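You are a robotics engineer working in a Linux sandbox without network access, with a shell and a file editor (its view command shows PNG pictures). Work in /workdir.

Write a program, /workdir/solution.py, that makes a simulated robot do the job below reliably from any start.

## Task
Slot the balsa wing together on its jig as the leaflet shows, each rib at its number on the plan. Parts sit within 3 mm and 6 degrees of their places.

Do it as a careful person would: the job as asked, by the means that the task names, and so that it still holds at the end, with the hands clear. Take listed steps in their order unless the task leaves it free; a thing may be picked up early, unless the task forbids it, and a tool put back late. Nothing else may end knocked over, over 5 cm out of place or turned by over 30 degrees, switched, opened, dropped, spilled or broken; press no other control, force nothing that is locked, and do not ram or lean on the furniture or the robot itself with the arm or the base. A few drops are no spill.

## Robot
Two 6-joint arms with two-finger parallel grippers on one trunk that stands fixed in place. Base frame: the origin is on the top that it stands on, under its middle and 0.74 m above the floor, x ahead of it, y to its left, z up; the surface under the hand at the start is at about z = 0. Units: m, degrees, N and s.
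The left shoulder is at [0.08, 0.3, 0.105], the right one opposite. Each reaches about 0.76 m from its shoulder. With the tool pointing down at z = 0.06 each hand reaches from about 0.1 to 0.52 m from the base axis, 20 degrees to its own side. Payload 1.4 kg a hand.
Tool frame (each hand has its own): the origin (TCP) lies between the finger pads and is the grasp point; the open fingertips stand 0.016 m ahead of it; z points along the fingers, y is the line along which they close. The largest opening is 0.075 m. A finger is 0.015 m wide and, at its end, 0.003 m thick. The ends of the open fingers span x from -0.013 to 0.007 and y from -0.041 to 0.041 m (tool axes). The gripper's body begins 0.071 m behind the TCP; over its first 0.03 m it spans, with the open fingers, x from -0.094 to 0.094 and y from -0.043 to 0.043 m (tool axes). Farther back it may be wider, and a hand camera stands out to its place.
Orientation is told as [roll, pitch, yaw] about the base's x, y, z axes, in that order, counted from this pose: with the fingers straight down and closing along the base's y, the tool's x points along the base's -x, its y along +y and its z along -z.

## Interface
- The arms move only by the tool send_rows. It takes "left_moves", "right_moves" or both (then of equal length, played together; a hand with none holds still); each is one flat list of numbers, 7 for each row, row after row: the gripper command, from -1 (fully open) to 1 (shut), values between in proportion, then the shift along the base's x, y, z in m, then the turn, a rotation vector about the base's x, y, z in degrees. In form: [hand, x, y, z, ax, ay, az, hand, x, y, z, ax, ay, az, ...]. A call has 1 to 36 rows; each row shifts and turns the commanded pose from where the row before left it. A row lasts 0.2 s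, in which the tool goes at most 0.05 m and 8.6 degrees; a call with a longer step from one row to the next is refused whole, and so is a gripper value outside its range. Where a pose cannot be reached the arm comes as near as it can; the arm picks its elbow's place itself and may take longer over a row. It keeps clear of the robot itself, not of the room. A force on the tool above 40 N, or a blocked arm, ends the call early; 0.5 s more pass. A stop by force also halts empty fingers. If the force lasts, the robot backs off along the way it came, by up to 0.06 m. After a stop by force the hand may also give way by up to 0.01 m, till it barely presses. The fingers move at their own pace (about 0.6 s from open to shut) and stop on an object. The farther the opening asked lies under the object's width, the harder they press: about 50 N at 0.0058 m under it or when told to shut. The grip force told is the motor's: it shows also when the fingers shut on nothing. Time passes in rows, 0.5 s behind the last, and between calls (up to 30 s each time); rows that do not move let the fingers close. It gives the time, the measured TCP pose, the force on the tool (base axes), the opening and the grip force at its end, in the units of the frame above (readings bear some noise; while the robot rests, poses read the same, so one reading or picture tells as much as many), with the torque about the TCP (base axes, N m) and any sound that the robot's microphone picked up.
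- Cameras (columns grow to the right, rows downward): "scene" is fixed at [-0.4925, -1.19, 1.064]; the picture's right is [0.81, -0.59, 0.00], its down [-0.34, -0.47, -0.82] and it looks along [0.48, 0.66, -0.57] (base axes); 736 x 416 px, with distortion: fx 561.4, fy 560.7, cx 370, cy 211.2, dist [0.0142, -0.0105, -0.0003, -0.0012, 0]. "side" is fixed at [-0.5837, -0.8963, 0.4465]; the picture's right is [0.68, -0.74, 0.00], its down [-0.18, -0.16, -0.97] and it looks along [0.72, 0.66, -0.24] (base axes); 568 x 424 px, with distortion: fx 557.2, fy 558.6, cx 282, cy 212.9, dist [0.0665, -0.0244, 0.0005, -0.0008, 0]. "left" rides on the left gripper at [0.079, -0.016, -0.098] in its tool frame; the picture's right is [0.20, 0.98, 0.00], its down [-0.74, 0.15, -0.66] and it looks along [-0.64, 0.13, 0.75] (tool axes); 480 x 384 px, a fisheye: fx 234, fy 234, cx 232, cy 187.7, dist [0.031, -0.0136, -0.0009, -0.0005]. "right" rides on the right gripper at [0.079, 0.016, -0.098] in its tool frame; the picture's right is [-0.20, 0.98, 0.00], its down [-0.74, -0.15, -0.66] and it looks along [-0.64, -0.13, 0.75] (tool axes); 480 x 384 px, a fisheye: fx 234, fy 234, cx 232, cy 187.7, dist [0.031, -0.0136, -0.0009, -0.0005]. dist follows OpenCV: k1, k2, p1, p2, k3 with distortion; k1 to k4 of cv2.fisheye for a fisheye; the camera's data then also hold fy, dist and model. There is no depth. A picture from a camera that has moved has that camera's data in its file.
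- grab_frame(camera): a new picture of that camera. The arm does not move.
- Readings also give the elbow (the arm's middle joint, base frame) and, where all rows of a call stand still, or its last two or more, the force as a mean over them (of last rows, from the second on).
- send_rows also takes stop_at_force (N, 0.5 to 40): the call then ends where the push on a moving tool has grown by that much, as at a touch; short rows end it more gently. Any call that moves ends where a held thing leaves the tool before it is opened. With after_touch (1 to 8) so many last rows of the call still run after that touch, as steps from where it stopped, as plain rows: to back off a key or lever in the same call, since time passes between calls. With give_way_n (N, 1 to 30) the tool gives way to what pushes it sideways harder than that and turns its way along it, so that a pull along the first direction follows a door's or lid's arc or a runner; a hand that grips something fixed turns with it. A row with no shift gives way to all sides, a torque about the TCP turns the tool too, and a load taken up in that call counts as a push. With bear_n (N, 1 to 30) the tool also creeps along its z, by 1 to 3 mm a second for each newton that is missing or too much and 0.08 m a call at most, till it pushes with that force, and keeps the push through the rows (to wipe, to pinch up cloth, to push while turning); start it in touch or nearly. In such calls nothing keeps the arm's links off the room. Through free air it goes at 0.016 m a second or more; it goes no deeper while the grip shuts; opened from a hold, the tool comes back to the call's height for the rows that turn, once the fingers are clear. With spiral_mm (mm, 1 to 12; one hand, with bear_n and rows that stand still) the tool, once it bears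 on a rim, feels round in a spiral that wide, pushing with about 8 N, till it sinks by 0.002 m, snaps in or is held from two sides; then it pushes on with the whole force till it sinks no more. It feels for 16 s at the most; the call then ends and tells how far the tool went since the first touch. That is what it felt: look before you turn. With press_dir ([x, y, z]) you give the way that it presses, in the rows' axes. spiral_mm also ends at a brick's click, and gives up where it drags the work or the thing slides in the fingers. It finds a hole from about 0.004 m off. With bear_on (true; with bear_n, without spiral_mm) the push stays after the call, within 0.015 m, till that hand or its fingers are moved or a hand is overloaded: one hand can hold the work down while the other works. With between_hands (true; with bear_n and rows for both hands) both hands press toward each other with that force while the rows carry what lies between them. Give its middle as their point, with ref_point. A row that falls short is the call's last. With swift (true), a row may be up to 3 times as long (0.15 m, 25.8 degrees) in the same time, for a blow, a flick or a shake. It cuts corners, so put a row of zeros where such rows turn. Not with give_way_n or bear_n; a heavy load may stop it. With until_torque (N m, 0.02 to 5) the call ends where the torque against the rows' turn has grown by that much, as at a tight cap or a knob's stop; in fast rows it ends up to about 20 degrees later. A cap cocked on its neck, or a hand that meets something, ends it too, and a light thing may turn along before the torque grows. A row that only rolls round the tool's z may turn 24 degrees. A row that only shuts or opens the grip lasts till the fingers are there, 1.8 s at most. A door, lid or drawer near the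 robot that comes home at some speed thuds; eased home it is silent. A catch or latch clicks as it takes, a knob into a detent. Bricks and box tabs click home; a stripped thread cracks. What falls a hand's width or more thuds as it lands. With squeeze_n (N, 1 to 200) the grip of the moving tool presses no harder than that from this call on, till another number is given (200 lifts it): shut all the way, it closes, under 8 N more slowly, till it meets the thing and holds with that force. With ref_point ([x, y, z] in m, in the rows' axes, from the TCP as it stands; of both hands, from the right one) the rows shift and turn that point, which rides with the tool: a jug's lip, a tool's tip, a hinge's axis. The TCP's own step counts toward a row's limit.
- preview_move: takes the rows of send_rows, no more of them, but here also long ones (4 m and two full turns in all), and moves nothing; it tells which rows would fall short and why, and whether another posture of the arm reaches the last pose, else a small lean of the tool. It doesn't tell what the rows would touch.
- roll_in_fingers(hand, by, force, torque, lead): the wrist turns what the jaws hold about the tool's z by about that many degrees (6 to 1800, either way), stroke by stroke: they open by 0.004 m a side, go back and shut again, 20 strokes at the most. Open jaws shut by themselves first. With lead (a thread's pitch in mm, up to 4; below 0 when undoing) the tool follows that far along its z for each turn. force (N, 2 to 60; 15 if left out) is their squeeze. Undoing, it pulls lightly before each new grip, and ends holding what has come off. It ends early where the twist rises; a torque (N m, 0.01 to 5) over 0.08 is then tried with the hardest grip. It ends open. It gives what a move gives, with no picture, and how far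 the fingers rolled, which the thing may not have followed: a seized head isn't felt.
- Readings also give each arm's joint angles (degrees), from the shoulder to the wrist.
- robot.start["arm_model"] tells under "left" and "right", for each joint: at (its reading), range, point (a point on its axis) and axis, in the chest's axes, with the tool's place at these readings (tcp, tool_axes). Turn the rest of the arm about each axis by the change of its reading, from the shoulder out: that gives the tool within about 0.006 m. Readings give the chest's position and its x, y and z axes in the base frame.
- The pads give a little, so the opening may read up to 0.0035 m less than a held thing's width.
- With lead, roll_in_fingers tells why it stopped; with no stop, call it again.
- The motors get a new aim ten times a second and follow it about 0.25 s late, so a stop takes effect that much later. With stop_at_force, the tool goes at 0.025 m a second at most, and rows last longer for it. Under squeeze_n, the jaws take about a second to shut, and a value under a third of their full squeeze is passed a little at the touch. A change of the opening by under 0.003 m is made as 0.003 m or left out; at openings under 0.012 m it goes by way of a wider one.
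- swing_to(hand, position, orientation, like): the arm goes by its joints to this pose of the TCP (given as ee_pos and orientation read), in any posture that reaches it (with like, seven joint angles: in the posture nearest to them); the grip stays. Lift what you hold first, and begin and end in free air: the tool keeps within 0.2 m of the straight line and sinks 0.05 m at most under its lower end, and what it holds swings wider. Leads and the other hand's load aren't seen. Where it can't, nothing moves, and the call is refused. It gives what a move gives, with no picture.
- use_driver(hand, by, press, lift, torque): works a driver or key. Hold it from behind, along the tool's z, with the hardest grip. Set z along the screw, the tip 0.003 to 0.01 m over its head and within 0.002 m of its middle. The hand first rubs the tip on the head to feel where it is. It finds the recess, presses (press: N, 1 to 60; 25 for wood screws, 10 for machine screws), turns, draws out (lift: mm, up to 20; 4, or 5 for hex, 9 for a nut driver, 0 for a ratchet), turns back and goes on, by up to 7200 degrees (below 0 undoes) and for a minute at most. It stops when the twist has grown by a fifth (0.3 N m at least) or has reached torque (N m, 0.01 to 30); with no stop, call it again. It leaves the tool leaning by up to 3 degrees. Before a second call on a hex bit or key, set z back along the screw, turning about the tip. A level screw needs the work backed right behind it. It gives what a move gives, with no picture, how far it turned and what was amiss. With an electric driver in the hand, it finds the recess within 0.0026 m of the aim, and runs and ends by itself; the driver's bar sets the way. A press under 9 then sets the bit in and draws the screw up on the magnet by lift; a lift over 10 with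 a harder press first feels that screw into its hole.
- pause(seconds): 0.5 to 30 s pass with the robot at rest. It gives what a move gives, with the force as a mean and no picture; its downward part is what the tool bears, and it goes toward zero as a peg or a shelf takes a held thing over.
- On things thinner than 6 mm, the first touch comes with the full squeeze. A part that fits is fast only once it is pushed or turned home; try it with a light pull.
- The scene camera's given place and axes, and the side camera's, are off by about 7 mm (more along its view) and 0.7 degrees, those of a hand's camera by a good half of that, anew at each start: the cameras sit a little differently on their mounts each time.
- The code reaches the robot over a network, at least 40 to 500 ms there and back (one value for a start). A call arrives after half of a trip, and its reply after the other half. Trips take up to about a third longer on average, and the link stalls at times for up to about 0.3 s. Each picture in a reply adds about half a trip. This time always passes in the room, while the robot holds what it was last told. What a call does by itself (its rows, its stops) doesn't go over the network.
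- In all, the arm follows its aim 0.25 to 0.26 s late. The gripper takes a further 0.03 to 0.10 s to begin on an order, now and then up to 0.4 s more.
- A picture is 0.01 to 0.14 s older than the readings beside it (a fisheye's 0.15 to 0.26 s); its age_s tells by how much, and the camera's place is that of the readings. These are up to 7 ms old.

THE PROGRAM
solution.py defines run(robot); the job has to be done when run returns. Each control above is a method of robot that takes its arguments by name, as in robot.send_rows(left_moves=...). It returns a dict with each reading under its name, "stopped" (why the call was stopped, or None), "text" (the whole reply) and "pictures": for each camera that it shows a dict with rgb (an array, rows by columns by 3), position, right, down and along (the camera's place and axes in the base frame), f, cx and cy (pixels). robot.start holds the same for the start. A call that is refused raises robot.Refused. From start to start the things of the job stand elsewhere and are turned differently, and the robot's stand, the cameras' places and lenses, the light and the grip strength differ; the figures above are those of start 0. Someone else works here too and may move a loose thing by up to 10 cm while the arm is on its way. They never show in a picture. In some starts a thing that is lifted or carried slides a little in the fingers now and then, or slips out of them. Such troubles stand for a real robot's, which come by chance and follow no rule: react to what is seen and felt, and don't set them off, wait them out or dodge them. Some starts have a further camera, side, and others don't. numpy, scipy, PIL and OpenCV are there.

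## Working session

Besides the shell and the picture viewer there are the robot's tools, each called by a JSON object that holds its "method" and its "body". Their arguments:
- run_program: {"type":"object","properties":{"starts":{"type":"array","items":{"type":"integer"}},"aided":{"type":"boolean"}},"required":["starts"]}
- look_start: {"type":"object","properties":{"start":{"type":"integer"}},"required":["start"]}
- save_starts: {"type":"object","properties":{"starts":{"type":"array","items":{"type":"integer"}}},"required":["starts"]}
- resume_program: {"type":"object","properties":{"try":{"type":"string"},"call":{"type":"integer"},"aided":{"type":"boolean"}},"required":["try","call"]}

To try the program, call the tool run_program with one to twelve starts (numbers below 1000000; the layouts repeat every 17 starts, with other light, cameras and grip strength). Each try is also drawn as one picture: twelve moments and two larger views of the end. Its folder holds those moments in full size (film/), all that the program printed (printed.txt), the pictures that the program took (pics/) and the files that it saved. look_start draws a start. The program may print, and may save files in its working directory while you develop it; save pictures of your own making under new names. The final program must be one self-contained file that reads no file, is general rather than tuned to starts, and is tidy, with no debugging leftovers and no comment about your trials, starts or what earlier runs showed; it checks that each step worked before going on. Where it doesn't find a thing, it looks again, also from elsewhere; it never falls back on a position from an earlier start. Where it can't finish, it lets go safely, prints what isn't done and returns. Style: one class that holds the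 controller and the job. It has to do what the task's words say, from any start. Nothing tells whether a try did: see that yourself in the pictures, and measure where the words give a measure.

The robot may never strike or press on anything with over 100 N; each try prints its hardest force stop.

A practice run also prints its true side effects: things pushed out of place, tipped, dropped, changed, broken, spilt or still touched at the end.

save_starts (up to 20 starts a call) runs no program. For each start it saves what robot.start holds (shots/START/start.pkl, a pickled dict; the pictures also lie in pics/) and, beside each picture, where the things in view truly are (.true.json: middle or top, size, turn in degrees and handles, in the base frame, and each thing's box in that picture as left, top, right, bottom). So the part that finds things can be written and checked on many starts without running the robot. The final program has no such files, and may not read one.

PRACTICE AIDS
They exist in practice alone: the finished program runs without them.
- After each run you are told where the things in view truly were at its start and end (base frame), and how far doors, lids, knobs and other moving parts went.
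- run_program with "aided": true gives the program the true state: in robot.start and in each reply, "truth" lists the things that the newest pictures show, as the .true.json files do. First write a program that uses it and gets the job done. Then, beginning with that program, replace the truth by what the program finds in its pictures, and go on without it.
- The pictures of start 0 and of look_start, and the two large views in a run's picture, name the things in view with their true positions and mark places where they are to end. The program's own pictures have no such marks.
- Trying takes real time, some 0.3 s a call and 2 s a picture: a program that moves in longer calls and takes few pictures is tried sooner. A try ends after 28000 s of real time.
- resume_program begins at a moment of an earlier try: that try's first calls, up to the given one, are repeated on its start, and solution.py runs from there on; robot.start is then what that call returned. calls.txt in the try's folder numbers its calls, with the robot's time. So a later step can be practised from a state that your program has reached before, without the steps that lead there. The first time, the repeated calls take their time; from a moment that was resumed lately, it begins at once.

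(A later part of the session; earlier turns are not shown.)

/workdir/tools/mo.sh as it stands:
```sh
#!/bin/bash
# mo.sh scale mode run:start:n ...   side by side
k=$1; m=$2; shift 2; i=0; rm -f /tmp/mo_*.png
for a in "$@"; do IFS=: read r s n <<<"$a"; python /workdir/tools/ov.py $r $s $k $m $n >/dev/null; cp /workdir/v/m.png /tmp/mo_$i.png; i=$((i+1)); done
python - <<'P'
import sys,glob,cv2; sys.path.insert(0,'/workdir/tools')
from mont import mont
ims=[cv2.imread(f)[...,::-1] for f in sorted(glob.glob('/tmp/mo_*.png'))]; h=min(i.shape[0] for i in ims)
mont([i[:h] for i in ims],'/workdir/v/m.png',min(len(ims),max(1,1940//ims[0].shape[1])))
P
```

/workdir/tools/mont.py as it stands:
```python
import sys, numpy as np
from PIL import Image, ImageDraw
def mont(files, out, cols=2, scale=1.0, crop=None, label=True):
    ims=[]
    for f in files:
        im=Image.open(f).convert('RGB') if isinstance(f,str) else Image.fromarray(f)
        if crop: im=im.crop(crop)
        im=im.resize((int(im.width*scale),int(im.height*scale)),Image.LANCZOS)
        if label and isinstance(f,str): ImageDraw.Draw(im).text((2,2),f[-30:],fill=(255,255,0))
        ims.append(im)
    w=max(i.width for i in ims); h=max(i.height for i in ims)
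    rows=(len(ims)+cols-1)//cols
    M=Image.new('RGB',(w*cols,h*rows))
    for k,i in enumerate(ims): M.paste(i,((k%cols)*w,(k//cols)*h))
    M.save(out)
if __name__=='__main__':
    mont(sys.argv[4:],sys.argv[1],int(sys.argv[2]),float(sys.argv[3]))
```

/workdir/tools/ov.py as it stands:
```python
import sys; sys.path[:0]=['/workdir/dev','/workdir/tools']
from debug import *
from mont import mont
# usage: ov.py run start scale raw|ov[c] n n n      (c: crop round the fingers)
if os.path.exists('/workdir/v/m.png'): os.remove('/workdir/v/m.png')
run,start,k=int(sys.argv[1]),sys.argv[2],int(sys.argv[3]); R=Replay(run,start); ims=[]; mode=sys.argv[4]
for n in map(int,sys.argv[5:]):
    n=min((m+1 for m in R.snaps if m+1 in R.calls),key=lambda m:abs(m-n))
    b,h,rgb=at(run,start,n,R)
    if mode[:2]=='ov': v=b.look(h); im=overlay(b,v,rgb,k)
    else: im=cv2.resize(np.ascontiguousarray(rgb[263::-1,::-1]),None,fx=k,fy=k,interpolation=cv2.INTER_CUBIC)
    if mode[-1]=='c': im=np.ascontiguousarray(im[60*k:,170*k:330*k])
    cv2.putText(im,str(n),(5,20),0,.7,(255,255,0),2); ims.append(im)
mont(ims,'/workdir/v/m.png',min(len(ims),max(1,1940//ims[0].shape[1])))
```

{"method": "run_program", "body": {"starts": [353,121,102,101,118,361,500,501,502,503,504,505], "aided": true}}

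```text
start 353: the program ran to its end; ended at 2286 s after 866 calls; force stops 0; side effects: none; picture: runs/032_start353/film.png
truly, at the start (base frame, m): number one rib middle [0.388, -0.229, 0.018], turned 180.0 degrees; number two rib middle [0.289, -0.226, 0.018], turned -180.0 degrees; number three rib middle [0.454, -0.224, 0.018], turned 180.0 degrees; number four rib middle [0.223, -0.222, 0.018], turned -180.0 degrees; number five rib middle [0.355, -0.22, 0.018], turned -180.0 degrees; number six rib middle [0.487, -0.217, 0.018], turned -180.0 degrees; number seven rib middle [0.256, -0.215, 0.018], turned -180.0 degrees; number eight rib middle [0.421, -0.213, 0.018], turned -180.0 degrees; number nine rib middle [0.322, -0.211, 0.018], turned -180.0 degrees; main spar middle [0.327, 0.186, 0.019], turned -159.0 degrees; rear spar middle [0.381, 0.354, 0.018], turned 0.0 degrees; trailing edge strip middle [0.38, 0.472, 0.016], turned 6.0 degrees; leading edge dowel middle [0.383, 0.386, 0.016], turned 0.0 degrees; top spar middle [0.383, 0.42, 0.016], turned 0.0 degrees; wing tip block middle [0.458, 0.028, 0.008], turned -171.0 degrees; black gear middle [0.343, -0.41, 0.019], turned -90.0 degrees
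truly, at the end (base frame, m): number one rib middle [0.304, 0.25, 0.024], turned -90.0 degrees; number two rib middle [0.302, 0.21, 0.024], turned -90.0 degrees; number three rib middle [0.3, 0.17, 0.024], turned -90.0 degrees; number four rib middle [0.298, 0.13, 0.024], turned -90.0 degrees; number five rib middle [0.296, 0.09, 0.024], turned -90.0 degrees; number six rib middle [0.294, 0.05, 0.024], turned -90.0 degrees; number seven rib middle [0.291, 0.01, 0.024], turned -90.0 degrees; number eight rib middle [0.289, -0.03, 0.024], turned -90.0 degrees; number nine rib middle [0.287, -0.07, 0.024], turned -90.0 degrees; main spar middle [0.271, 0.087, 0.019], turned -90.0 degrees; rear spar middle [0.317, 0.087, 0.018], turned -90.0 degrees; trailing edge strip middle [0.365, 0.093, 0.016], turned -90.0 degrees; leading edge dowel middle [0.24, 0.093, 0.019], turned -90.0 degrees; top spar middle [0.271, 0.094, 0.033], turned -90.0 degrees; wing tip block middle [0.295, -0.089, 0.02], turned -90.0 degrees; ball bearing middle [0.233, -0.41, 0.017], turned -90.0 degrees
the rib 3 isn't where it was
the rib 3 isn't where it was
the rib 3 isn't where it was
the rib 3 isn't where it was
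the rib 4 isn't where it was
the rib 6 isn't where it was
The wing is slotted together.
calls 866 sim 2285.9 cpu 410 wall 2583

start 121: the program ran to its end; ended at 1849 s after 856 calls; force stops 0; side effects: none; picture: runs/032_start121/film.png
truly, at the start (base frame, m): number one rib middle [0.388, -0.229, 0.018], turned 180.0 degrees; number two rib middle [0.289, -0.226, 0.018], turned -180.0 degrees; number three rib middle [0.454, -0.224, 0.018], turned 180.0 degrees; number four rib middle [0.223, -0.222, 0.018], turned -180.0 degrees; number five rib middle [0.355, -0.22, 0.018], turned -180.0 degrees; number six rib middle [0.487, -0.217, 0.018], turned -180.0 degrees; number seven rib middle [0.256, -0.215, 0.018], turned -180.0 degrees; number eight rib middle [0.421, -0.213, 0.018], turned -180.0 degrees; number nine rib middle [0.322, -0.211, 0.018], turned -180.0 degrees; main spar middle [0.24, 0.111, 0.019], turned -156.0 degrees; rear spar middle [0.381, 0.354, 0.018], turned 0.0 degrees; trailing edge strip middle [0.38, 0.472, 0.016], turned 6.0 degrees; leading edge dowel middle [0.383, 0.386, 0.016], turned 0.0 degrees; top spar middle [0.383, 0.42, 0.016], turned 0.0 degrees; wing tip block middle [0.6, -0.244, 0.008], turned 171.0 degrees; black gear middle [0.343, -0.41, 0.019], turned -90.0 degrees
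truly, at the end (base frame, m): number one rib middle [0.304, 0.25, 0.024], turned -90.0 degrees; number two rib middle [0.302, 0.21, 0.024], turned -90.0 degrees; number three rib middle [0.3, 0.17, 0.024], turned -90.0 degrees; number four rib middle [0.298, 0.13, 0.024], turned -90.0 degrees; number five rib middle [0.296, 0.09, 0.024], turned -90.0 degrees; number six rib middle [0.293, 0.05, 0.024], turned -90.0 degrees; number seven rib middle [0.291, 0.01, 0.024], turned -90.0 degrees; number eight rib middle [0.289, -0.03, 0.024], turned -90.0 degrees; number nine rib middle [0.287, -0.07, 0.024], turned -90.0 degrees; main spar middle [0.271, 0.087, 0.019], turned -90.0 degrees; rear spar middle [0.317, 0.087, 0.018], turned -90.0 degrees; trailing edge strip middle [0.365, 0.093, 0.016], turned -90.0 degrees; leading edge dowel middle [0.24, 0.093, 0.019], turned -90.0 degrees; top spar middle [0.271, 0.094, 0.033], turned -90.0 degrees; wing tip block middle [0.295, -0.089, 0.02], turned -90.0 degrees; ball bearing middle [0.233, -0.41, 0.017], turned -90.0 degrees
the main spar isn't where it was
The wing is slotted together.
calls 856 sim 1848.7 cpu 277 wall 2147

start 102: the program ran to its end; ended at 1232 s after 594 calls; force stops 0; side effects: none; picture: runs/032_start102/film.png
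truly, at the start (base frame, m): number one rib middle [0.388, -0.329, 0.018], turned 180.0 degrees; number two rib middle [0.289, -0.326, 0.018], turned -180.0 degrees; number three rib middle [0.454, -0.324, 0.018], turned 180.0 degrees; number four rib middle [0.223, -0.322, 0.018], turned -180.0 degrees; number five rib middle [0.355, -0.32, 0.018], turned -180.0 degrees; number six rib middle [0.487, -0.317, 0.018], turned -180.0 degrees; number seven rib middle [0.256, -0.315, 0.018], turned -180.0 degrees; number eight rib middle [0.421, -0.313, 0.018], turned -180.0 degrees; number nine rib middle [0.322, -0.311, 0.018], turned -180.0 degrees; main spar middle [0.261, 0.022, 0.019], turned 129.0 degrees; rear spar middle [0.381, 0.254, 0.018], turned 0.0 degrees; trailing edge strip middle [0.38, 0.372, 0.016], turned 6.0 degrees; leading edge dowel middle [0.383, 0.286, 0.016], turned 0.0 degrees; top spar middle [0.383, 0.32, 0.016], turned 0.0 degrees; wing tip block middle [0.452, -0.018, 0.008], turned 9.0 degrees; black gear middle [0.343, -0.51, 0.019], turned -90.0 degrees
truly, at the end (base frame, m): number one rib middle [0.305, 0.15, 0.024], turned -90.0 degrees; number two rib middle [0.302, 0.11, 0.024], turned -90.0 degrees; number three rib middle [0.3, 0.07, 0.024], turned -90.0 degrees; number four rib middle [0.298, 0.03, 0.024], turned -90.0 degrees; number five rib middle [0.296, -0.01, 0.024], turned -90.0 degrees; number six rib middle [0.293, -0.05, 0.024], turned -90.0 degrees; number seven rib middle [0.291, -0.09, 0.024], turned -90.0 degrees; number eight rib middle [0.289, -0.13, 0.024], turned -90.0 degrees; number nine rib middle [0.287, -0.17, 0.024], turned -90.0 degrees; main spar middle [0.271, -0.013, 0.019], turned -90.0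 degrees; rear spar middle [0.317, -0.013, 0.018], turned -90.0 degrees; trailing edge strip middle [0.365, -0.007, 0.016], turned -90.0 degrees; leading edge dowel middle [0.24, -0.007, 0.019], turned -90.0 degrees; top spar middle [0.271, -0.006, 0.033], turned -90.0 degrees; wing tip block middle [0.296, -0.189, 0.02], turned -90.0 degrees; ball bearing middle [0.233, -0.51, 0.017], turned -90.0 degrees
The wing is slotted together.
calls 594 sim 1231.9 cpu 126 wall 1324

start 101: the program ran to its end; ended at 1777 s after 744 calls; force stops 1, the hardest at 40 N; side effects: none; picture: runs/032_start101/film.png
truly, at the start (base frame, m): number one rib middle [0.388, -0.229, 0.018], turned 180.0 degrees; number two rib middle [0.289, -0.226, 0.018], turned -180.0 degrees; number three rib middle [0.454, -0.224, 0.018], turned 180.0 degrees; number four rib middle [0.223, -0.222, 0.018], turned -180.0 degrees; number five rib middle [0.355, -0.22, 0.018], turned -180.0 degrees; number six rib middle [0.487, -0.217, 0.018], turned -180.0 degrees; number seven rib middle [0.256, -0.215, 0.018], turned -180.0 degrees; number eight rib middle [0.421, -0.213, 0.018], turned -180.0 degrees; number nine rib middle [0.322, -0.211, 0.018], turned -180.0 degrees; main spar middle [0.244, 0.065, 0.019], turned -131.0 degrees; rear spar middle [0.384, 0.341, 0.018], turned 1.0 degrees; trailing edge strip middle [0.38, 0.472, 0.016], turned 6.0 degrees; leading edge dowel middle [0.383, 0.386, 0.016], turned 0.0 degrees; top spar middle [0.383, 0.42, 0.016], turned 0.0 degrees; wing tip block middle [0.428, -0.057, 0.008], turned 179.0 degrees; black gear middle [0.343, -0.41, 0.019], turned -90.0 degrees
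truly, at the end (base frame, m): number one rib middle [0.305, 0.25, 0.024], turned -90.0 degrees; number two rib middle [0.303, 0.21, 0.024], turned -90.0 degrees; number three rib middle [0.3, 0.17, 0.024], turned -90.0 degrees; number four rib middle [0.298, 0.13, 0.024], turned -90.0 degrees; number five rib middle [0.296, 0.09, 0.024], turned -90.0 degrees; number six rib middle [0.294, 0.05, 0.024], turned -90.0 degrees; number seven rib middle [0.291, 0.01, 0.024], turned -90.0 degrees; number eight rib middle [0.289, -0.03, 0.024], turned -90.0 degrees; number nine rib middle [0.287, -0.07, 0.024], turned -90.0 degrees; main spar middle [0.271, 0.087, 0.019], turned -90.0 degrees; rear spar middle [0.317, 0.087, 0.018], turned -90.0 degrees; trailing edge strip middle [0.364, 0.093, 0.016], turned -90.0 degrees; leading edge dowel middle [0.241, 0.093, 0.019], turned -90.0 degrees; top spar middle [0.272, 0.093, 0.033], turned -90.0 degrees; wing tip block middle [0.295, -0.089, 0.02], turned -90.0 degrees; ball bearing middle [0.233, -0.41, 0.017], turned -90.0 degrees
the left arm stopped: stopped in row 2 (left hand): the force on the tool passed its limit at 40 N (the readings are from after the stop); the commanded pose is now the measured one
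The wing is slotted together.
calls 744 sim 1776.5 cpu 162 wall 1872

start 118: the program ran to its end; ended at 1737 s after 768 calls; force stops 0; side effects: none; picture: runs/032_start118/film.png
truly, at the start (base frame, m): number one rib middle [0.388, -0.229, 0.018], turned 180.0 degrees; number two rib middle [0.289, -0.226, 0.018], turned -180.0 degrees; number three rib middle [0.454, -0.224, 0.018], turned 180.0 degrees; number four rib middle [0.223, -0.222, 0.018], turned -180.0 degrees; number five rib middle [0.355, -0.22, 0.018], turned -180.0 degrees; number six rib middle [0.487, -0.217, 0.018], turned -180.0 degrees; number seven rib middle [0.256, -0.215, 0.018], turned -180.0 degrees; number eight rib middle [0.421, -0.213, 0.018], turned -180.0 degrees; number nine rib middle [0.322, -0.211, 0.018], turned -180.0 degrees; main spar middle [0.244, 0.065, 0.019], turned -131.0 degrees; rear spar middle [0.384, 0.341, 0.018], turned 1.0 degrees; trailing edge strip middle [0.38, 0.472, 0.016], turned 6.0 degrees; leading edge dowel middle [0.383, 0.386, 0.016], turned 0.0 degrees; top spar middle [0.383, 0.42, 0.016], turned 0.0 degrees; wing tip block middle [0.428, -0.057, 0.008], turned 179.0 degrees; black gear middle [0.343, -0.41, 0.019], turned -90.0 degrees
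truly, at the end (base frame, m): number one rib middle [0.305, 0.25, 0.024], turned -90.0 degrees; number two rib middle [0.303, 0.21, 0.024], turned -90.0 degrees; number three rib middle [0.3, 0.17, 0.024], turned -90.0 degrees; number four rib middle [0.298, 0.13, 0.024], turned -90.0 degrees; number five rib middle [0.296, 0.09, 0.024], turned -90.0 degrees; number six rib middle [0.294, 0.05, 0.024], turned -90.0 degrees; number seven rib middle [0.291, 0.01, 0.024], turned -90.0 degrees; number eight rib middle [0.289, -0.03, 0.024], turned -90.0 degrees; number nine rib middle [0.287, -0.07, 0.024], turned -90.0 degrees; main spar middle [0.271, 0.087, 0.019], turned -90.0 degrees; rear spar middle [0.317, 0.087, 0.018], turned -90.0 degrees; trailing edge strip middle [0.364, 0.093, 0.016], turned -90.0 degrees; leading edge dowel middle [0.241, 0.094, 0.019], turned -90.0 degrees; top spar middle [0.271, 0.094, 0.033], turned -90.0 degrees; wing tip block middle [0.296, -0.089, 0.02], turned -89.0 degrees; ball bearing middle [0.233, -0.41, 0.017], turned -90.0 degrees
the dowel isn't where it was
The wing is slotted together.
calls 768 sim 1736.7 cpu 187 wall 1805

start 361: the program ran to its end; ended at 1454 s after 691 calls; force stops 1, the hardest at 40 N; side effects: none; picture: runs/032_start361/film.png
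truly, at the start (base frame, m): number one rib middle [0.388, -0.229, 0.018], turned 180.0 degrees; number two rib middle [0.289, -0.226, 0.018], turned -180.0 degrees; number three rib middle [0.454, -0.224, 0.018], turned 180.0 degrees; number four rib middle [0.223, -0.222, 0.018], turned -180.0 degrees; number five rib middle [0.355, -0.22, 0.018], turned -180.0 degrees; number six rib middle [0.487, -0.217, 0.018], turned -180.0 degrees; number seven rib middle [0.256, -0.215, 0.018], turned -180.0 degrees; number eight rib middle [0.421, -0.213, 0.018], turned -180.0 degrees; number nine rib middle [0.322, -0.211, 0.018], turned -180.0 degrees; main spar middle [0.278, 0.097, 0.019], turned 154.0 degrees; rear spar middle [0.381, 0.354, 0.018], turned 0.0 degrees; trailing edge strip middle [0.38, 0.472, 0.016], turned 6.0 degrees; leading edge dowel middle [0.383, 0.386, 0.016], turned 0.0 degrees; top spar middle [0.383, 0.42, 0.016], turned 0.0 degrees; wing tip block middle [0.469, -0.053, 0.008], turned -3.0 degrees; black gear middle [0.343, -0.41, 0.019], turned -90.0 degrees
truly, at the end (base frame, m): number one rib middle [0.304, 0.25, 0.024], turned -90.0 degrees; number two rib middle [0.302, 0.21, 0.024], turned -90.0 degrees; number three rib middle [0.3, 0.17, 0.024], turned -90.0 degrees; number four rib middle [0.298, 0.13, 0.024], turned -90.0 degrees; number five rib middle [0.296, 0.09, 0.024], turned -90.0 degrees; number six rib middle [0.294, 0.05, 0.024], turned -90.0 degrees; number seven rib middle [0.291, 0.01, 0.024], turned -90.0 degrees; number eight rib middle [0.289, -0.03, 0.024], turned -90.0 degrees; number nine rib middle [0.287, -0.069, 0.024], turned -90.0 degrees; main spar middle [0.271, 0.087, 0.019], turned -90.0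 degrees; rear spar middle [0.317, 0.087, 0.018], turned -90.0 degrees; trailing edge strip middle [0.365, 0.093, 0.016], turned -90.0 degrees; leading edge dowel middle [0.24, 0.093, 0.019], turned -90.0 degrees; top spar middle [0.271, 0.094, 0.033], turned -90.0 degrees; wing tip block middle [0.296, -0.089, 0.02], turned -89.0 degrees; ball bearing middle [0.233, -0.41, 0.017], turned -90.0 degrees
the right arm stopped: stopped in row 1 (right hand): the force on the tool passed its limit at 40 N (the readings are from after the stop); the commanded pose is now the measured one
The wing is slotted together.
calls 691 sim 1453.6 cpu 131 wall 1550

start 500: the program ran to its end; ended at 1543 s after 731 calls; force stops 0; side effects: none; picture: runs/032_start500/film.png
truly, at the start (base frame, m): number one rib middle [0.388, -0.229, 0.018], turned 180.0 degrees; number two rib middle [0.289, -0.226, 0.018], turned -180.0 degrees; number three rib middle [0.454, -0.224, 0.018], turned 180.0 degrees; number four rib middle [0.223, -0.222, 0.018], turned -180.0 degrees; number five rib middle [0.355, -0.22, 0.018], turned -180.0 degrees; number six rib middle [0.487, -0.217, 0.018], turned -180.0 degrees; number seven rib middle [0.256, -0.215, 0.018], turned -180.0 degrees; number eight rib middle [0.421, -0.213, 0.018], turned -180.0 degrees; number nine rib middle [0.322, -0.211, 0.018], turned -180.0 degrees; main spar middle [0.296, 0.096, 0.019], turned 118.0 degrees; rear spar middle [0.381, 0.354, 0.018], turned 0.0 degrees; trailing edge strip middle [0.38, 0.472, 0.016], turned 6.0 degrees; leading edge dowel middle [0.383, 0.386, 0.016], turned 0.0 degrees; top spar middle [0.383, 0.42, 0.016], turned 0.0 degrees; wing tip block middle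 [0.465, 0.028, 0.008], turned 3.0 degrees; black gear middle [0.343, -0.41, 0.019], turned -90.0 degrees
truly, at the end (base frame, m): number one rib middle [0.304, 0.25, 0.024], turned -90.0 degrees; number two rib middle [0.302, 0.21, 0.024], turned -90.0 degrees; number three rib middle [0.3, 0.17, 0.024], turned -90.0 degrees; number four rib middle [0.298, 0.13, 0.024], turned -90.0 degrees; number five rib middle [0.295, 0.09, 0.024], turned -90.0 degrees; number six rib middle [0.293, 0.05, 0.024], turned -90.0 degrees; number seven rib middle [0.291, 0.01, 0.024], turned -90.0 degrees; number eight rib middle [0.289, -0.03, 0.024], turned -90.0 degrees; number nine rib middle [0.287, -0.07, 0.024], turned -90.0 degrees; main spar middle [0.271, 0.087, 0.019], turned -90.0 degrees; rear spar middle [0.317, 0.087, 0.018], turned -90.0 degrees; trailing edge strip middle [0.365, 0.093, 0.016], turned -90.0 degrees; leading edge dowel middle [0.24, 0.093, 0.019], turned -90.0 degrees; top spar middle [0.271, 0.094, 0.033], turned -90.0 degrees; wing tip block middle [0.296, -0.089, 0.02], turned -89.0 degrees; ball bearing middle [0.233, -0.41, 0.017], turned -90.0 degrees
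The wing is slotted together.
calls 731 sim 1542.9 cpu 140 wall 1617

start 501: the program ran to its end; ended at 1504 s after 706 calls; force stops 0; side effects: none; picture: runs/032_start501/film.png
truly, at the start (base frame, m): number one rib middle [0.388, -0.329, 0.018], turned 180.0 degrees; number two rib middle [0.289, -0.326, 0.018], turned -180.0 degrees; number three rib middle [0.454, -0.324, 0.018], turned 180.0 degrees; number four rib middle [0.223, -0.322, 0.018], turned -180.0 degrees; number five rib middle [0.355, -0.32, 0.018], turned -180.0 degrees; number six rib middle [0.487, -0.317, 0.018], turned -180.0 degrees; number seven rib middle [0.256, -0.315, 0.018], turned -180.0 degrees; number eight rib middle [0.421, -0.313, 0.018], turned -180.0 degrees; number nine rib middle [0.322, -0.311, 0.018], turned -180.0 degrees; main spar middle [0.233, 0.01, 0.019], turned -19.0 degrees; rear spar middle [0.381, 0.254, 0.018], turned 0.0 degrees; trailing edge strip middle [0.38, 0.372, 0.016], turned 6.0 degrees; leading edge dowel middle [0.383, 0.286, 0.016], turned 0.0 degrees; top spar middle [0.383, 0.32, 0.016], turned 0.0 degrees; wing tip block middle [0.454, 0.023, 0.008], turned -11.0 degrees; black gear middle [0.343, -0.51, 0.019], turned -90.0 degrees
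truly, at the end (base frame, m): number one rib middle [0.305, 0.15, 0.024], turned -90.0 degrees; number two rib middle [0.303, 0.11, 0.024], turned -90.0 degrees; number three rib middle [0.3, 0.07, 0.024], turned -90.0 degrees; number four rib middle [0.298, 0.03, 0.024], turned -90.0 degrees; number five rib middle [0.296, -0.01, 0.024], turned -90.0 degrees; number six rib middle [0.294, -0.05, 0.024], turned -90.0 degrees; number seven rib middle [0.292, -0.09, 0.024], turned -90.0 degrees; number eight rib middle [0.289, -0.13, 0.024], turned -90.0 degrees; number nine rib middle [0.287, -0.17, 0.024], turned -90.0 degrees; main spar middle [0.271, -0.013, 0.019], turned -90.0 degrees; rear spar middle [0.317, -0.013, 0.018], turned -90.0 degrees; trailing edge strip middle [0.365, -0.007, 0.016], turned -90.0 degrees; leading edge dowel middle [0.241, -0.007, 0.019], turned -90.0 degrees; top spar middle [0.272, -0.006, 0.033], turned -90.0 degrees; wing tip block middle [0.295, -0.189, 0.02], turned -91.0 degrees; brass gear middle [0.288, -0.51, 0.019], turned -90.0 degrees
the right arm stopped: stopped in row 1 (right hand): the held thing left the tool; the commanded pose is now the measured one
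the right hand doesn't get to where the tip block needs it
the tip block isn't where it was
The wing is slotted together.
calls 706 sim 1504.0 cpu 228 wall 1672

start 502: the program ran to its end; ended at 1665 s after 753 calls; force stops 0; side effects: none; picture: runs/032_start502/film.png
truly, at the start (base frame, m): number one rib middle [0.388, -0.229, 0.018], turned 180.0 degrees; number two rib middle [0.289, -0.226, 0.018], turned -180.0 degrees; number three rib middle [0.454, -0.224, 0.018], turned 180.0 degrees; number four rib middle [0.223, -0.222, 0.018], turned -180.0 degrees; number five rib middle [0.355, -0.22, 0.018], turned -180.0 degrees; number six rib middle [0.487, -0.217, 0.018], turned -180.0 degrees; number seven rib middle [0.256, -0.215, 0.018], turned -180.0 degrees; number eight rib middle [0.421, -0.213, 0.018], turned -180.0 degrees; number nine rib middle [0.322, -0.211, 0.018], turned -180.0 degrees; main spar middle [0.292, 0.214, 0.019], turned 13.0 degrees; rear spar middle [0.381, 0.354, 0.018], turned 0.0 degrees; trailing edge strip middle [0.38, 0.472, 0.016], turned 6.0 degrees; leading edge dowel middle [0.383, 0.386, 0.016], turned 0.0 degrees; top spar middle [0.383, 0.42, 0.016], turned 0.0 degrees; wing tip block middle [0.454, 0.011, 0.008], turned 0.0 degrees; black gear middle [0.343, -0.41, 0.019], turned -90.0 degrees
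truly, at the end (base frame, m): number one rib middle [0.305, 0.25, 0.024], turned -90.0 degrees; number two rib middle [0.303, 0.21, 0.024], turned -90.0 degrees; number three rib middle [0.3, 0.17, 0.024], turned -90.0 degrees; number four rib middle [0.298, 0.13, 0.024], turned -90.0 degrees; number five rib middle [0.296, 0.09, 0.024], turned -90.0 degrees; number six rib middle [0.293, 0.05, 0.024], turned -90.0 degrees; number seven rib middle [0.291, 0.01, 0.024], turned -90.0 degrees; number eight rib middle [0.289, -0.03, 0.024], turned -90.0 degrees; number nine rib middle [0.287, -0.07, 0.024], turned -90.0 degrees; main spar middle [0.271, 0.087, 0.019], turned -90.0 degrees; rear spar middle [0.317, 0.087, 0.018], turned -90.0 degrees; trailing edge strip middle [0.364, 0.093, 0.016], turned -90.0 degrees; leading edge dowel middle [0.24, 0.093, 0.019], turned -90.0 degrees; top spar middle [0.271, 0.093, 0.033], turned -90.0 degrees; wing tip block middle [0.296, -0.088, 0.02], turned -89.0 degrees; ball bearing middle [0.233, -0.41, 0.017], turned -90.0 degrees
the rib 1 isn't where it was
the rib 1 isn't where it was
the rib 1 isn't where it was
the rib 1 isn't where it was
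The wing is slotted together.
calls 753 sim 1665.1 cpu 339 wall 1965

start 503: the program ran to its end; ended at 1282 s after 653 calls; force stops 0; side effects: none; picture: runs/032_start503/film.png
truly, at the start (base frame, m): number one rib middle [0.388, -0.329, 0.018], turned 180.0 degrees; number two rib middle [0.289, -0.326, 0.018], turned -180.0 degrees; number three rib middle [0.454, -0.324, 0.018], turned 180.0 degrees; number four rib middle [0.223, -0.322, 0.018], turned -180.0 degrees; number five rib middle [0.355, -0.32, 0.018], turned -180.0 degrees; number six rib middle [0.487, -0.317, 0.018], turned -180.0 degrees; number seven rib middle [0.256, -0.315, 0.018], turned -180.0 degrees; number eight rib middle [0.421, -0.313, 0.018], turned -180.0 degrees; number nine rib middle [0.322, -0.311, 0.018], turned -180.0 degrees; main spar middle [0.287, -0.032, 0.019], turned -78.0 degrees; rear spar middle [0.381, 0.254, 0.018], turned 0.0 degrees; trailing edge strip middle [0.38, 0.372, 0.016], turned 6.0 degrees; leading edge dowel middle [0.383, 0.286, 0.016], turned 0.0 degrees; top spar middle [0.383, 0.32, 0.016], turned 0.0 degrees; wing tip block middle [0.598, -0.3, 0.008], turned -89.0 degrees; black gear middle [0.343, -0.51, 0.019], turned -90.0 degrees
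truly, at the end (base frame, m): number one rib middle [0.304, 0.15, 0.024], turned -90.0 degrees; number two rib middle [0.302, 0.11, 0.024], turned -90.0 degrees; number three rib middle [0.299, 0.07, 0.024], turned -90.0 degrees; number four rib middle [0.297, 0.03, 0.024], turned -90.0 degrees; number five rib middle [0.295, -0.01, 0.024], turned -90.0 degrees; number six rib middle [0.293, -0.05, 0.024], turned -90.0 degrees; number seven rib middle [0.29, -0.09, 0.024], turned -90.0 degrees; number eight rib middle [0.288, -0.13, 0.024], turned -90.0 degrees; number nine rib middle [0.286, -0.17, 0.024], turned -90.0 degrees; main spar middle [0.271, -0.013, 0.019], turned -90.0 degrees; rear spar middle [0.317, -0.013, 0.018], turned -90.0 degrees; trailing edge strip middle [0.365, -0.007, 0.016], turned -90.0 degrees; leading edge dowel middle [0.239, -0.007, 0.019], turned -90.0 degrees; top spar middle [0.27, -0.006, 0.033], turned -90.0 degrees; wing tip block middle [0.296, -0.189, 0.02], turned -90.0 degrees; ball bearing middle [0.233, -0.51, 0.017], turned -90.0 degrees
The wing is slotted together.
calls 653 sim 1281.8 cpu 127 wall 1399

start 504: the program ran to its end; ended at 1327 s after 611 calls; force stops 0; side effects: none; picture: runs/032_start504/film.png
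truly, at the start (base frame, m): number one rib middle [0.388, -0.329, 0.018], turned 180.0 degrees; number two rib middle [0.289, -0.326, 0.018], turned -180.0 degrees; number three rib middle [0.454, -0.324, 0.018], turned 180.0 degrees; number four rib middle [0.223, -0.322, 0.018], turned -180.0 degrees; number five rib middle [0.355, -0.32, 0.018], turned -180.0 degrees; number six rib middle [0.487, -0.317, 0.018], turned -180.0 degrees; number seven rib middle [0.256, -0.315, 0.018], turned -180.0 degrees; number eight rib middle [0.421, -0.313, 0.018], turned -180.0 degrees; number nine rib middle [0.322, -0.311, 0.018], turned -180.0 degrees; main spar middle [0.381, 0.222, 0.019], turned 0.0 degrees; rear spar middle [0.381, 0.254, 0.018], turned 0.0 degrees; trailing edge strip middle [0.38, 0.372, 0.016], turned 6.0 degrees; leading edge dowel middle [0.383, 0.286, 0.016], turned 0.0 degrees; top spar middle [0.383, 0.32, 0.016], turned 0.0 degrees; wing tip block middle [0.451, -0.07, 0.008], turned 160.0 degrees; black gear middle [0.343, -0.51, 0.019], turned -90.0 degrees
truly, at the end (base frame, m): number one rib middle [0.304, 0.15, 0.024], turned -90.0 degrees; number two rib middle [0.302, 0.11, 0.024], turned -90.0 degrees; number three rib middle [0.299, 0.07, 0.024], turned -90.0 degrees; number four rib middle [0.297, 0.03, 0.024], turned -90.0 degrees; number five rib middle [0.295, -0.01, 0.024], turned -90.0 degrees; number six rib middle [0.293, -0.05, 0.024], turned -90.0 degrees; number seven rib middle [0.291, -0.09, 0.024], turned -90.0 degrees; number eight rib middle [0.288, -0.13, 0.024], turned -90.0 degrees; number nine rib middle [0.286, -0.17, 0.024], turned -90.0 degrees; main spar middle [0.271, -0.013, 0.019], turned -90.0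 degrees; rear spar middle [0.317, -0.013, 0.018], turned -90.0 degrees; trailing edge strip middle [0.365, -0.007, 0.016], turned -90.0 degrees; leading edge dowel middle [0.239, -0.007, 0.019], turned -90.0 degrees; top spar middle [0.27, -0.006, 0.033], turned -90.0 degrees; wing tip block middle [0.295, -0.189, 0.02], turned -91.0 degrees; ball bearing middle [0.233, -0.51, 0.017], turned -90.0 degrees
The wing is slotted together.
calls 611 sim 1326.5 cpu 108 wall 1350

start 505: the program ran to its end; ended at 1440 s after 644 calls; force stops 0; side effects: none; picture: runs/032_start505/film.png
truly, at the start (base frame, m): number one rib middle [0.388, -0.329, 0.018], turned 180.0 degrees; number two rib middle [0.289, -0.326, 0.018], turned -180.0 degrees; number three rib middle [0.454, -0.324, 0.018], turned 180.0 degrees; number four rib middle [0.223, -0.322, 0.018], turned -180.0 degrees; number five rib middle [0.355, -0.32, 0.018], turned -180.0 degrees; number six rib middle [0.487, -0.317, 0.018], turned -180.0 degrees; number seven rib middle [0.256, -0.315, 0.018], turned -180.0 degrees; number eight rib middle [0.421, -0.313, 0.018], turned -180.0 degrees; number nine rib middle [0.322, -0.311, 0.018], turned -180.0 degrees; main spar middle [0.381, 0.222, 0.019], turned 0.0 degrees; rear spar middle [0.381, 0.254, 0.018], turned 0.0 degrees; trailing edge strip middle [0.38, 0.372, 0.016], turned 6.0 degrees; leading edge dowel middle [0.383, 0.286, 0.016], turned 0.0 degrees; top spar middle [0.383, 0.32, 0.016], turned 0.0 degrees; wing tip block middle [0.459, -0.022, 0.008], turned -6.0 degrees; black gear middle [0.343, -0.51, 0.019], turned -90.0 degrees
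truly, at the end (base frame, m): number one rib middle [0.305, 0.15, 0.024], turned -90.0 degrees; number two rib middle [0.302, 0.11, 0.024], turned -90.0 degrees; number three rib middle [0.3, 0.07, 0.024], turned -90.0 degrees; number four rib middle [0.298, 0.03, 0.024], turned -90.0 degrees; number five rib middle [0.295, -0.01, 0.024], turned -90.0 degrees; number six rib middle [0.293, -0.05, 0.024], turned -90.0 degrees; number seven rib middle [0.291, -0.09, 0.024], turned -90.0 degrees; number eight rib middle [0.289, -0.13, 0.024], turned -90.0 degrees; number nine rib middle [0.286, -0.17, 0.024], turned -90.0 degrees; main spar middle [0.271, -0.013, 0.019], turned -90.0 degrees; rear spar middle [0.317, -0.013, 0.018], turned -90.0 degrees; trailing edge strip middle [0.365, -0.007, 0.016], turned -90.0 degrees; leading edge dowel middle [0.24, -0.006, 0.019], turned -90.0 degrees; top spar middle [0.271, -0.008, 0.033], turned -90.0 degrees; wing tip block middle [0.295, -0.189, 0.02], turned -90.0 degrees; ball bearing middle [0.233, -0.51, 0.017], turned -90.0 degrees
the rib 1 isn't where it was
The wing is slotted together.
calls 644 sim 1439.4 cpu 164 wall 1618
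```

```bash
cd /workdir && for s in 502 505 353 118 121; do echo == $s; grep -n "TROUBLE" runs/032_start$s/dbg.txt | cut -c1-120; done; grep -B9 -m2 "TROUBLE" runs/032_start502/dbg.txt | cut -c1-190; echo; grep -B9 -m1 "TROUBLE" runs/032_start505/dbg.txt | cut -c1-190; echo;  grep -B7 -m1 "TROUBLE" runs/032_start353/dbg.txt | cut -c1-190
```

```text
== 502
198:[179] TROUBLE the rib 1 isn't where it was
263:[207] TROUBLE the rib 1 isn't where it was
329:[235] TROUBLE the rib 1 isn't where it was
398:[263] TROUBLE the rib 1 isn't where it was
== 505
196:[200] TROUBLE the rib 1 isn't where it was
== 353
313:[310] TROUBLE the rib 3 isn't where it was
381:[341] TROUBLE the rib 3 isn't where it was
443:[369] TROUBLE the rib 3 isn't where it was
535:[429] TROUBLE the rib 3 isn't where it was
614:[486] TROUBLE the rib 4 isn't where it was
990:[830] TROUBLE the rib 6 isn't where it was
== 118
677:[678] TROUBLE the dowel isn't where it was
== 121
88:[58] TROUBLE the main spar isn't where it was
[168]      down -1.2 [-0.24 -0.22 -0.16 -0.29  0.14  0.04] lean [ 0.9   1.69 -0.05]  0.5
[174]   look r rira:51/191 ri:69/81 ji:75/206s4 masp:71/119 resp:72/111 tred:69/105 ri1:35/144! ri2:54/64 ri4:64/26 ri5:30/36! ri7:57/48 ri8:27/8! ri9:43/57 tibl:70/70
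[174]    shows rib 1 33 35 144 1 2163
[174] state rib 1 [ -33.88 -246.5    -0.17   -0.27   -0.02  -89.87] 412.8 60.4 truth (array([ -66.5, -280.5,    0. ]), -180.0, 0, [0.012, 0.036])
[174] plan rib 1 left grip 4 fetch [0 0] 0.0 direct 0.0 None
[179]   look l ji:71/145 le:55/70 rira:61/61 masp:51/118 resp:62/169 tred:68/155 ri1:24/85! ri3:18/4! ri7:35/12! ri8:23/5! tibl:67/100
[179]    shows rib 1 21 26 85 0 800
[179]    shows rib 1 21 25 86 0 801
[179]    shows rib 1 21 21 85 0 800
[179] TROUBLE the rib 1 isn't where it was
--
[202]   look r rira:47/196 ri:74/82 ji:76/196 masp:73/120 resp:72/97 tred:67/103 ri1:34/128! ri2:54/66 ri4:60/31 ri5:32/41! ri7:49/53 ri8:31/7! ri9:44/59 tibl:72/71
[202]    cand rib 1 49.9 [233.  -1.  12.] -87 0.46 243 3 3265 0.86
[202]    cand rib 1 46.6 [233.  -1.  12.] -87 0.45 237 3 3245 0.86
[202] state rib 1 [ -33.68 -247.05   -0.18   -0.38    0.45  -89.77] 413.1 41.8 truth (array([ -66.5, -280.5,    0. ]), -180.0, 0, [0.012, 0.036])
[202] plan rib 1 left grip 3 fetch [0 0] 0.7 direct 0.7 None
[207]   look l ji:78/144 le:71/70 rira:56/110 masp:58/118 resp:65/148 tred:69/138 ri1:16/87! ri3:31/8! ri7:44/20 ri8:24/12! tibl:69/88
[207]    shows rib 1 22 16 89 0 886
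[207]    shows rib 1 20 16 90 0 884
[207]    shows rib 1 20 20 89 0 885
[207] TROUBLE the rib 1 isn't where it was

[191]      down 0.6 [ 0.48  0.16  2.47  0.39 -0.69 -0.07] lean [-1.45 -1.58  0.1 ]  -0.5
[192]      down -0.8 [-0.26 -0.31  0.6   0.39 -0.49  0.01] lean [-1.32 -1.42  0.09]  -1.3
[193]      down -2.7 [-0.26 -0.21  0.33  0.39 -0.39  0.01] lean [-1.19 -1.32  0.09]  1.7
[193]    lowered 0.3 probe [0. 0. 0.] part [-0.09 -0.03  0.2   0.36 -0.42  0.01] in hand [-0.04  0.07  0.02  0.69 -0.42  0.1 ]
[194]      down -0.2 [-0.1  -0.21  3.94  0.11 -0.3  -0.01] lean [-1.37 -1.23  0.09]  1.0
[200]   look r ji:67/163 ri:69/81 stra:40/149 masp:55/91 resp:69/80 tred:64/28 ri1:36/130s3! do:57/43 tosp:82/89
[200]    shows rib 1 3 36 130 182 2178
[200]    shows rib 1 3 36 130 181 2177
[200]    shows rib 1 3 3 132 181 2177
[200] TROUBLE the rib 1 isn't where it was

[307]   look l ji:54/150 le:45/74 rira:44/77 masp:37/126! resp:31/156! tred:48/155s3 ri3:31/90! ri7:27/13! ri8:26/6! tibl:59/66
[307]    shows rib 3 22 29 91 0 819
[307]    steer [-2.25  0.38 -1.03  0.11 -0.05  0.3 ] aim [0. 0. 0. 0. 0. 0.] trim [ 1.23 -2.42 -3.03 -0.13  0.14  0.05] -1.1
[310]   look l ji:61/143 le:37/74! masp:33/117! resp:32/135! tred:48/139 ri3:25/106! tibl:64/45
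[310]    shows rib 3 21 24 106 0 1285
[310]    shows rib 3 20 23 107 0 1285
[310]    shows rib 3 20 20 108 0 1282
[310] TROUBLE the rib 3 isn't where it was
```

```bash
cd /workdir && python tools/ev.py 32 | cut -c1-220
```

```text
101
   [316] STOP stopped in row 2 (left hand): the force on the tool passed its limit at 40 N (the readings
102
118
121
   [55-58] main spar [0.24, 0.111, 0.019] -> [0.242, 0.11, 0.015] yaw -157.0 tilt 91
353
361
   [485] STOP stopped in row 1 (right hand): the force on the tool passed its limit at 40 N (the reading
500
501
   [463] STOP stopped in row 1 (right hand): the held thing left the tool; the commanded pose is now the
   [583-587] tip block [0.295, -0.19, 0.027] -> [0.295, -0.189, 0.02] yaw -91.0 tilt 0
502
503
504
505
```

```bash
cd /workdir && tools/mo.sh 2 ov 32:502:174 32:502:179 32:505:200 32:353:310
```

```text
(no output)
```

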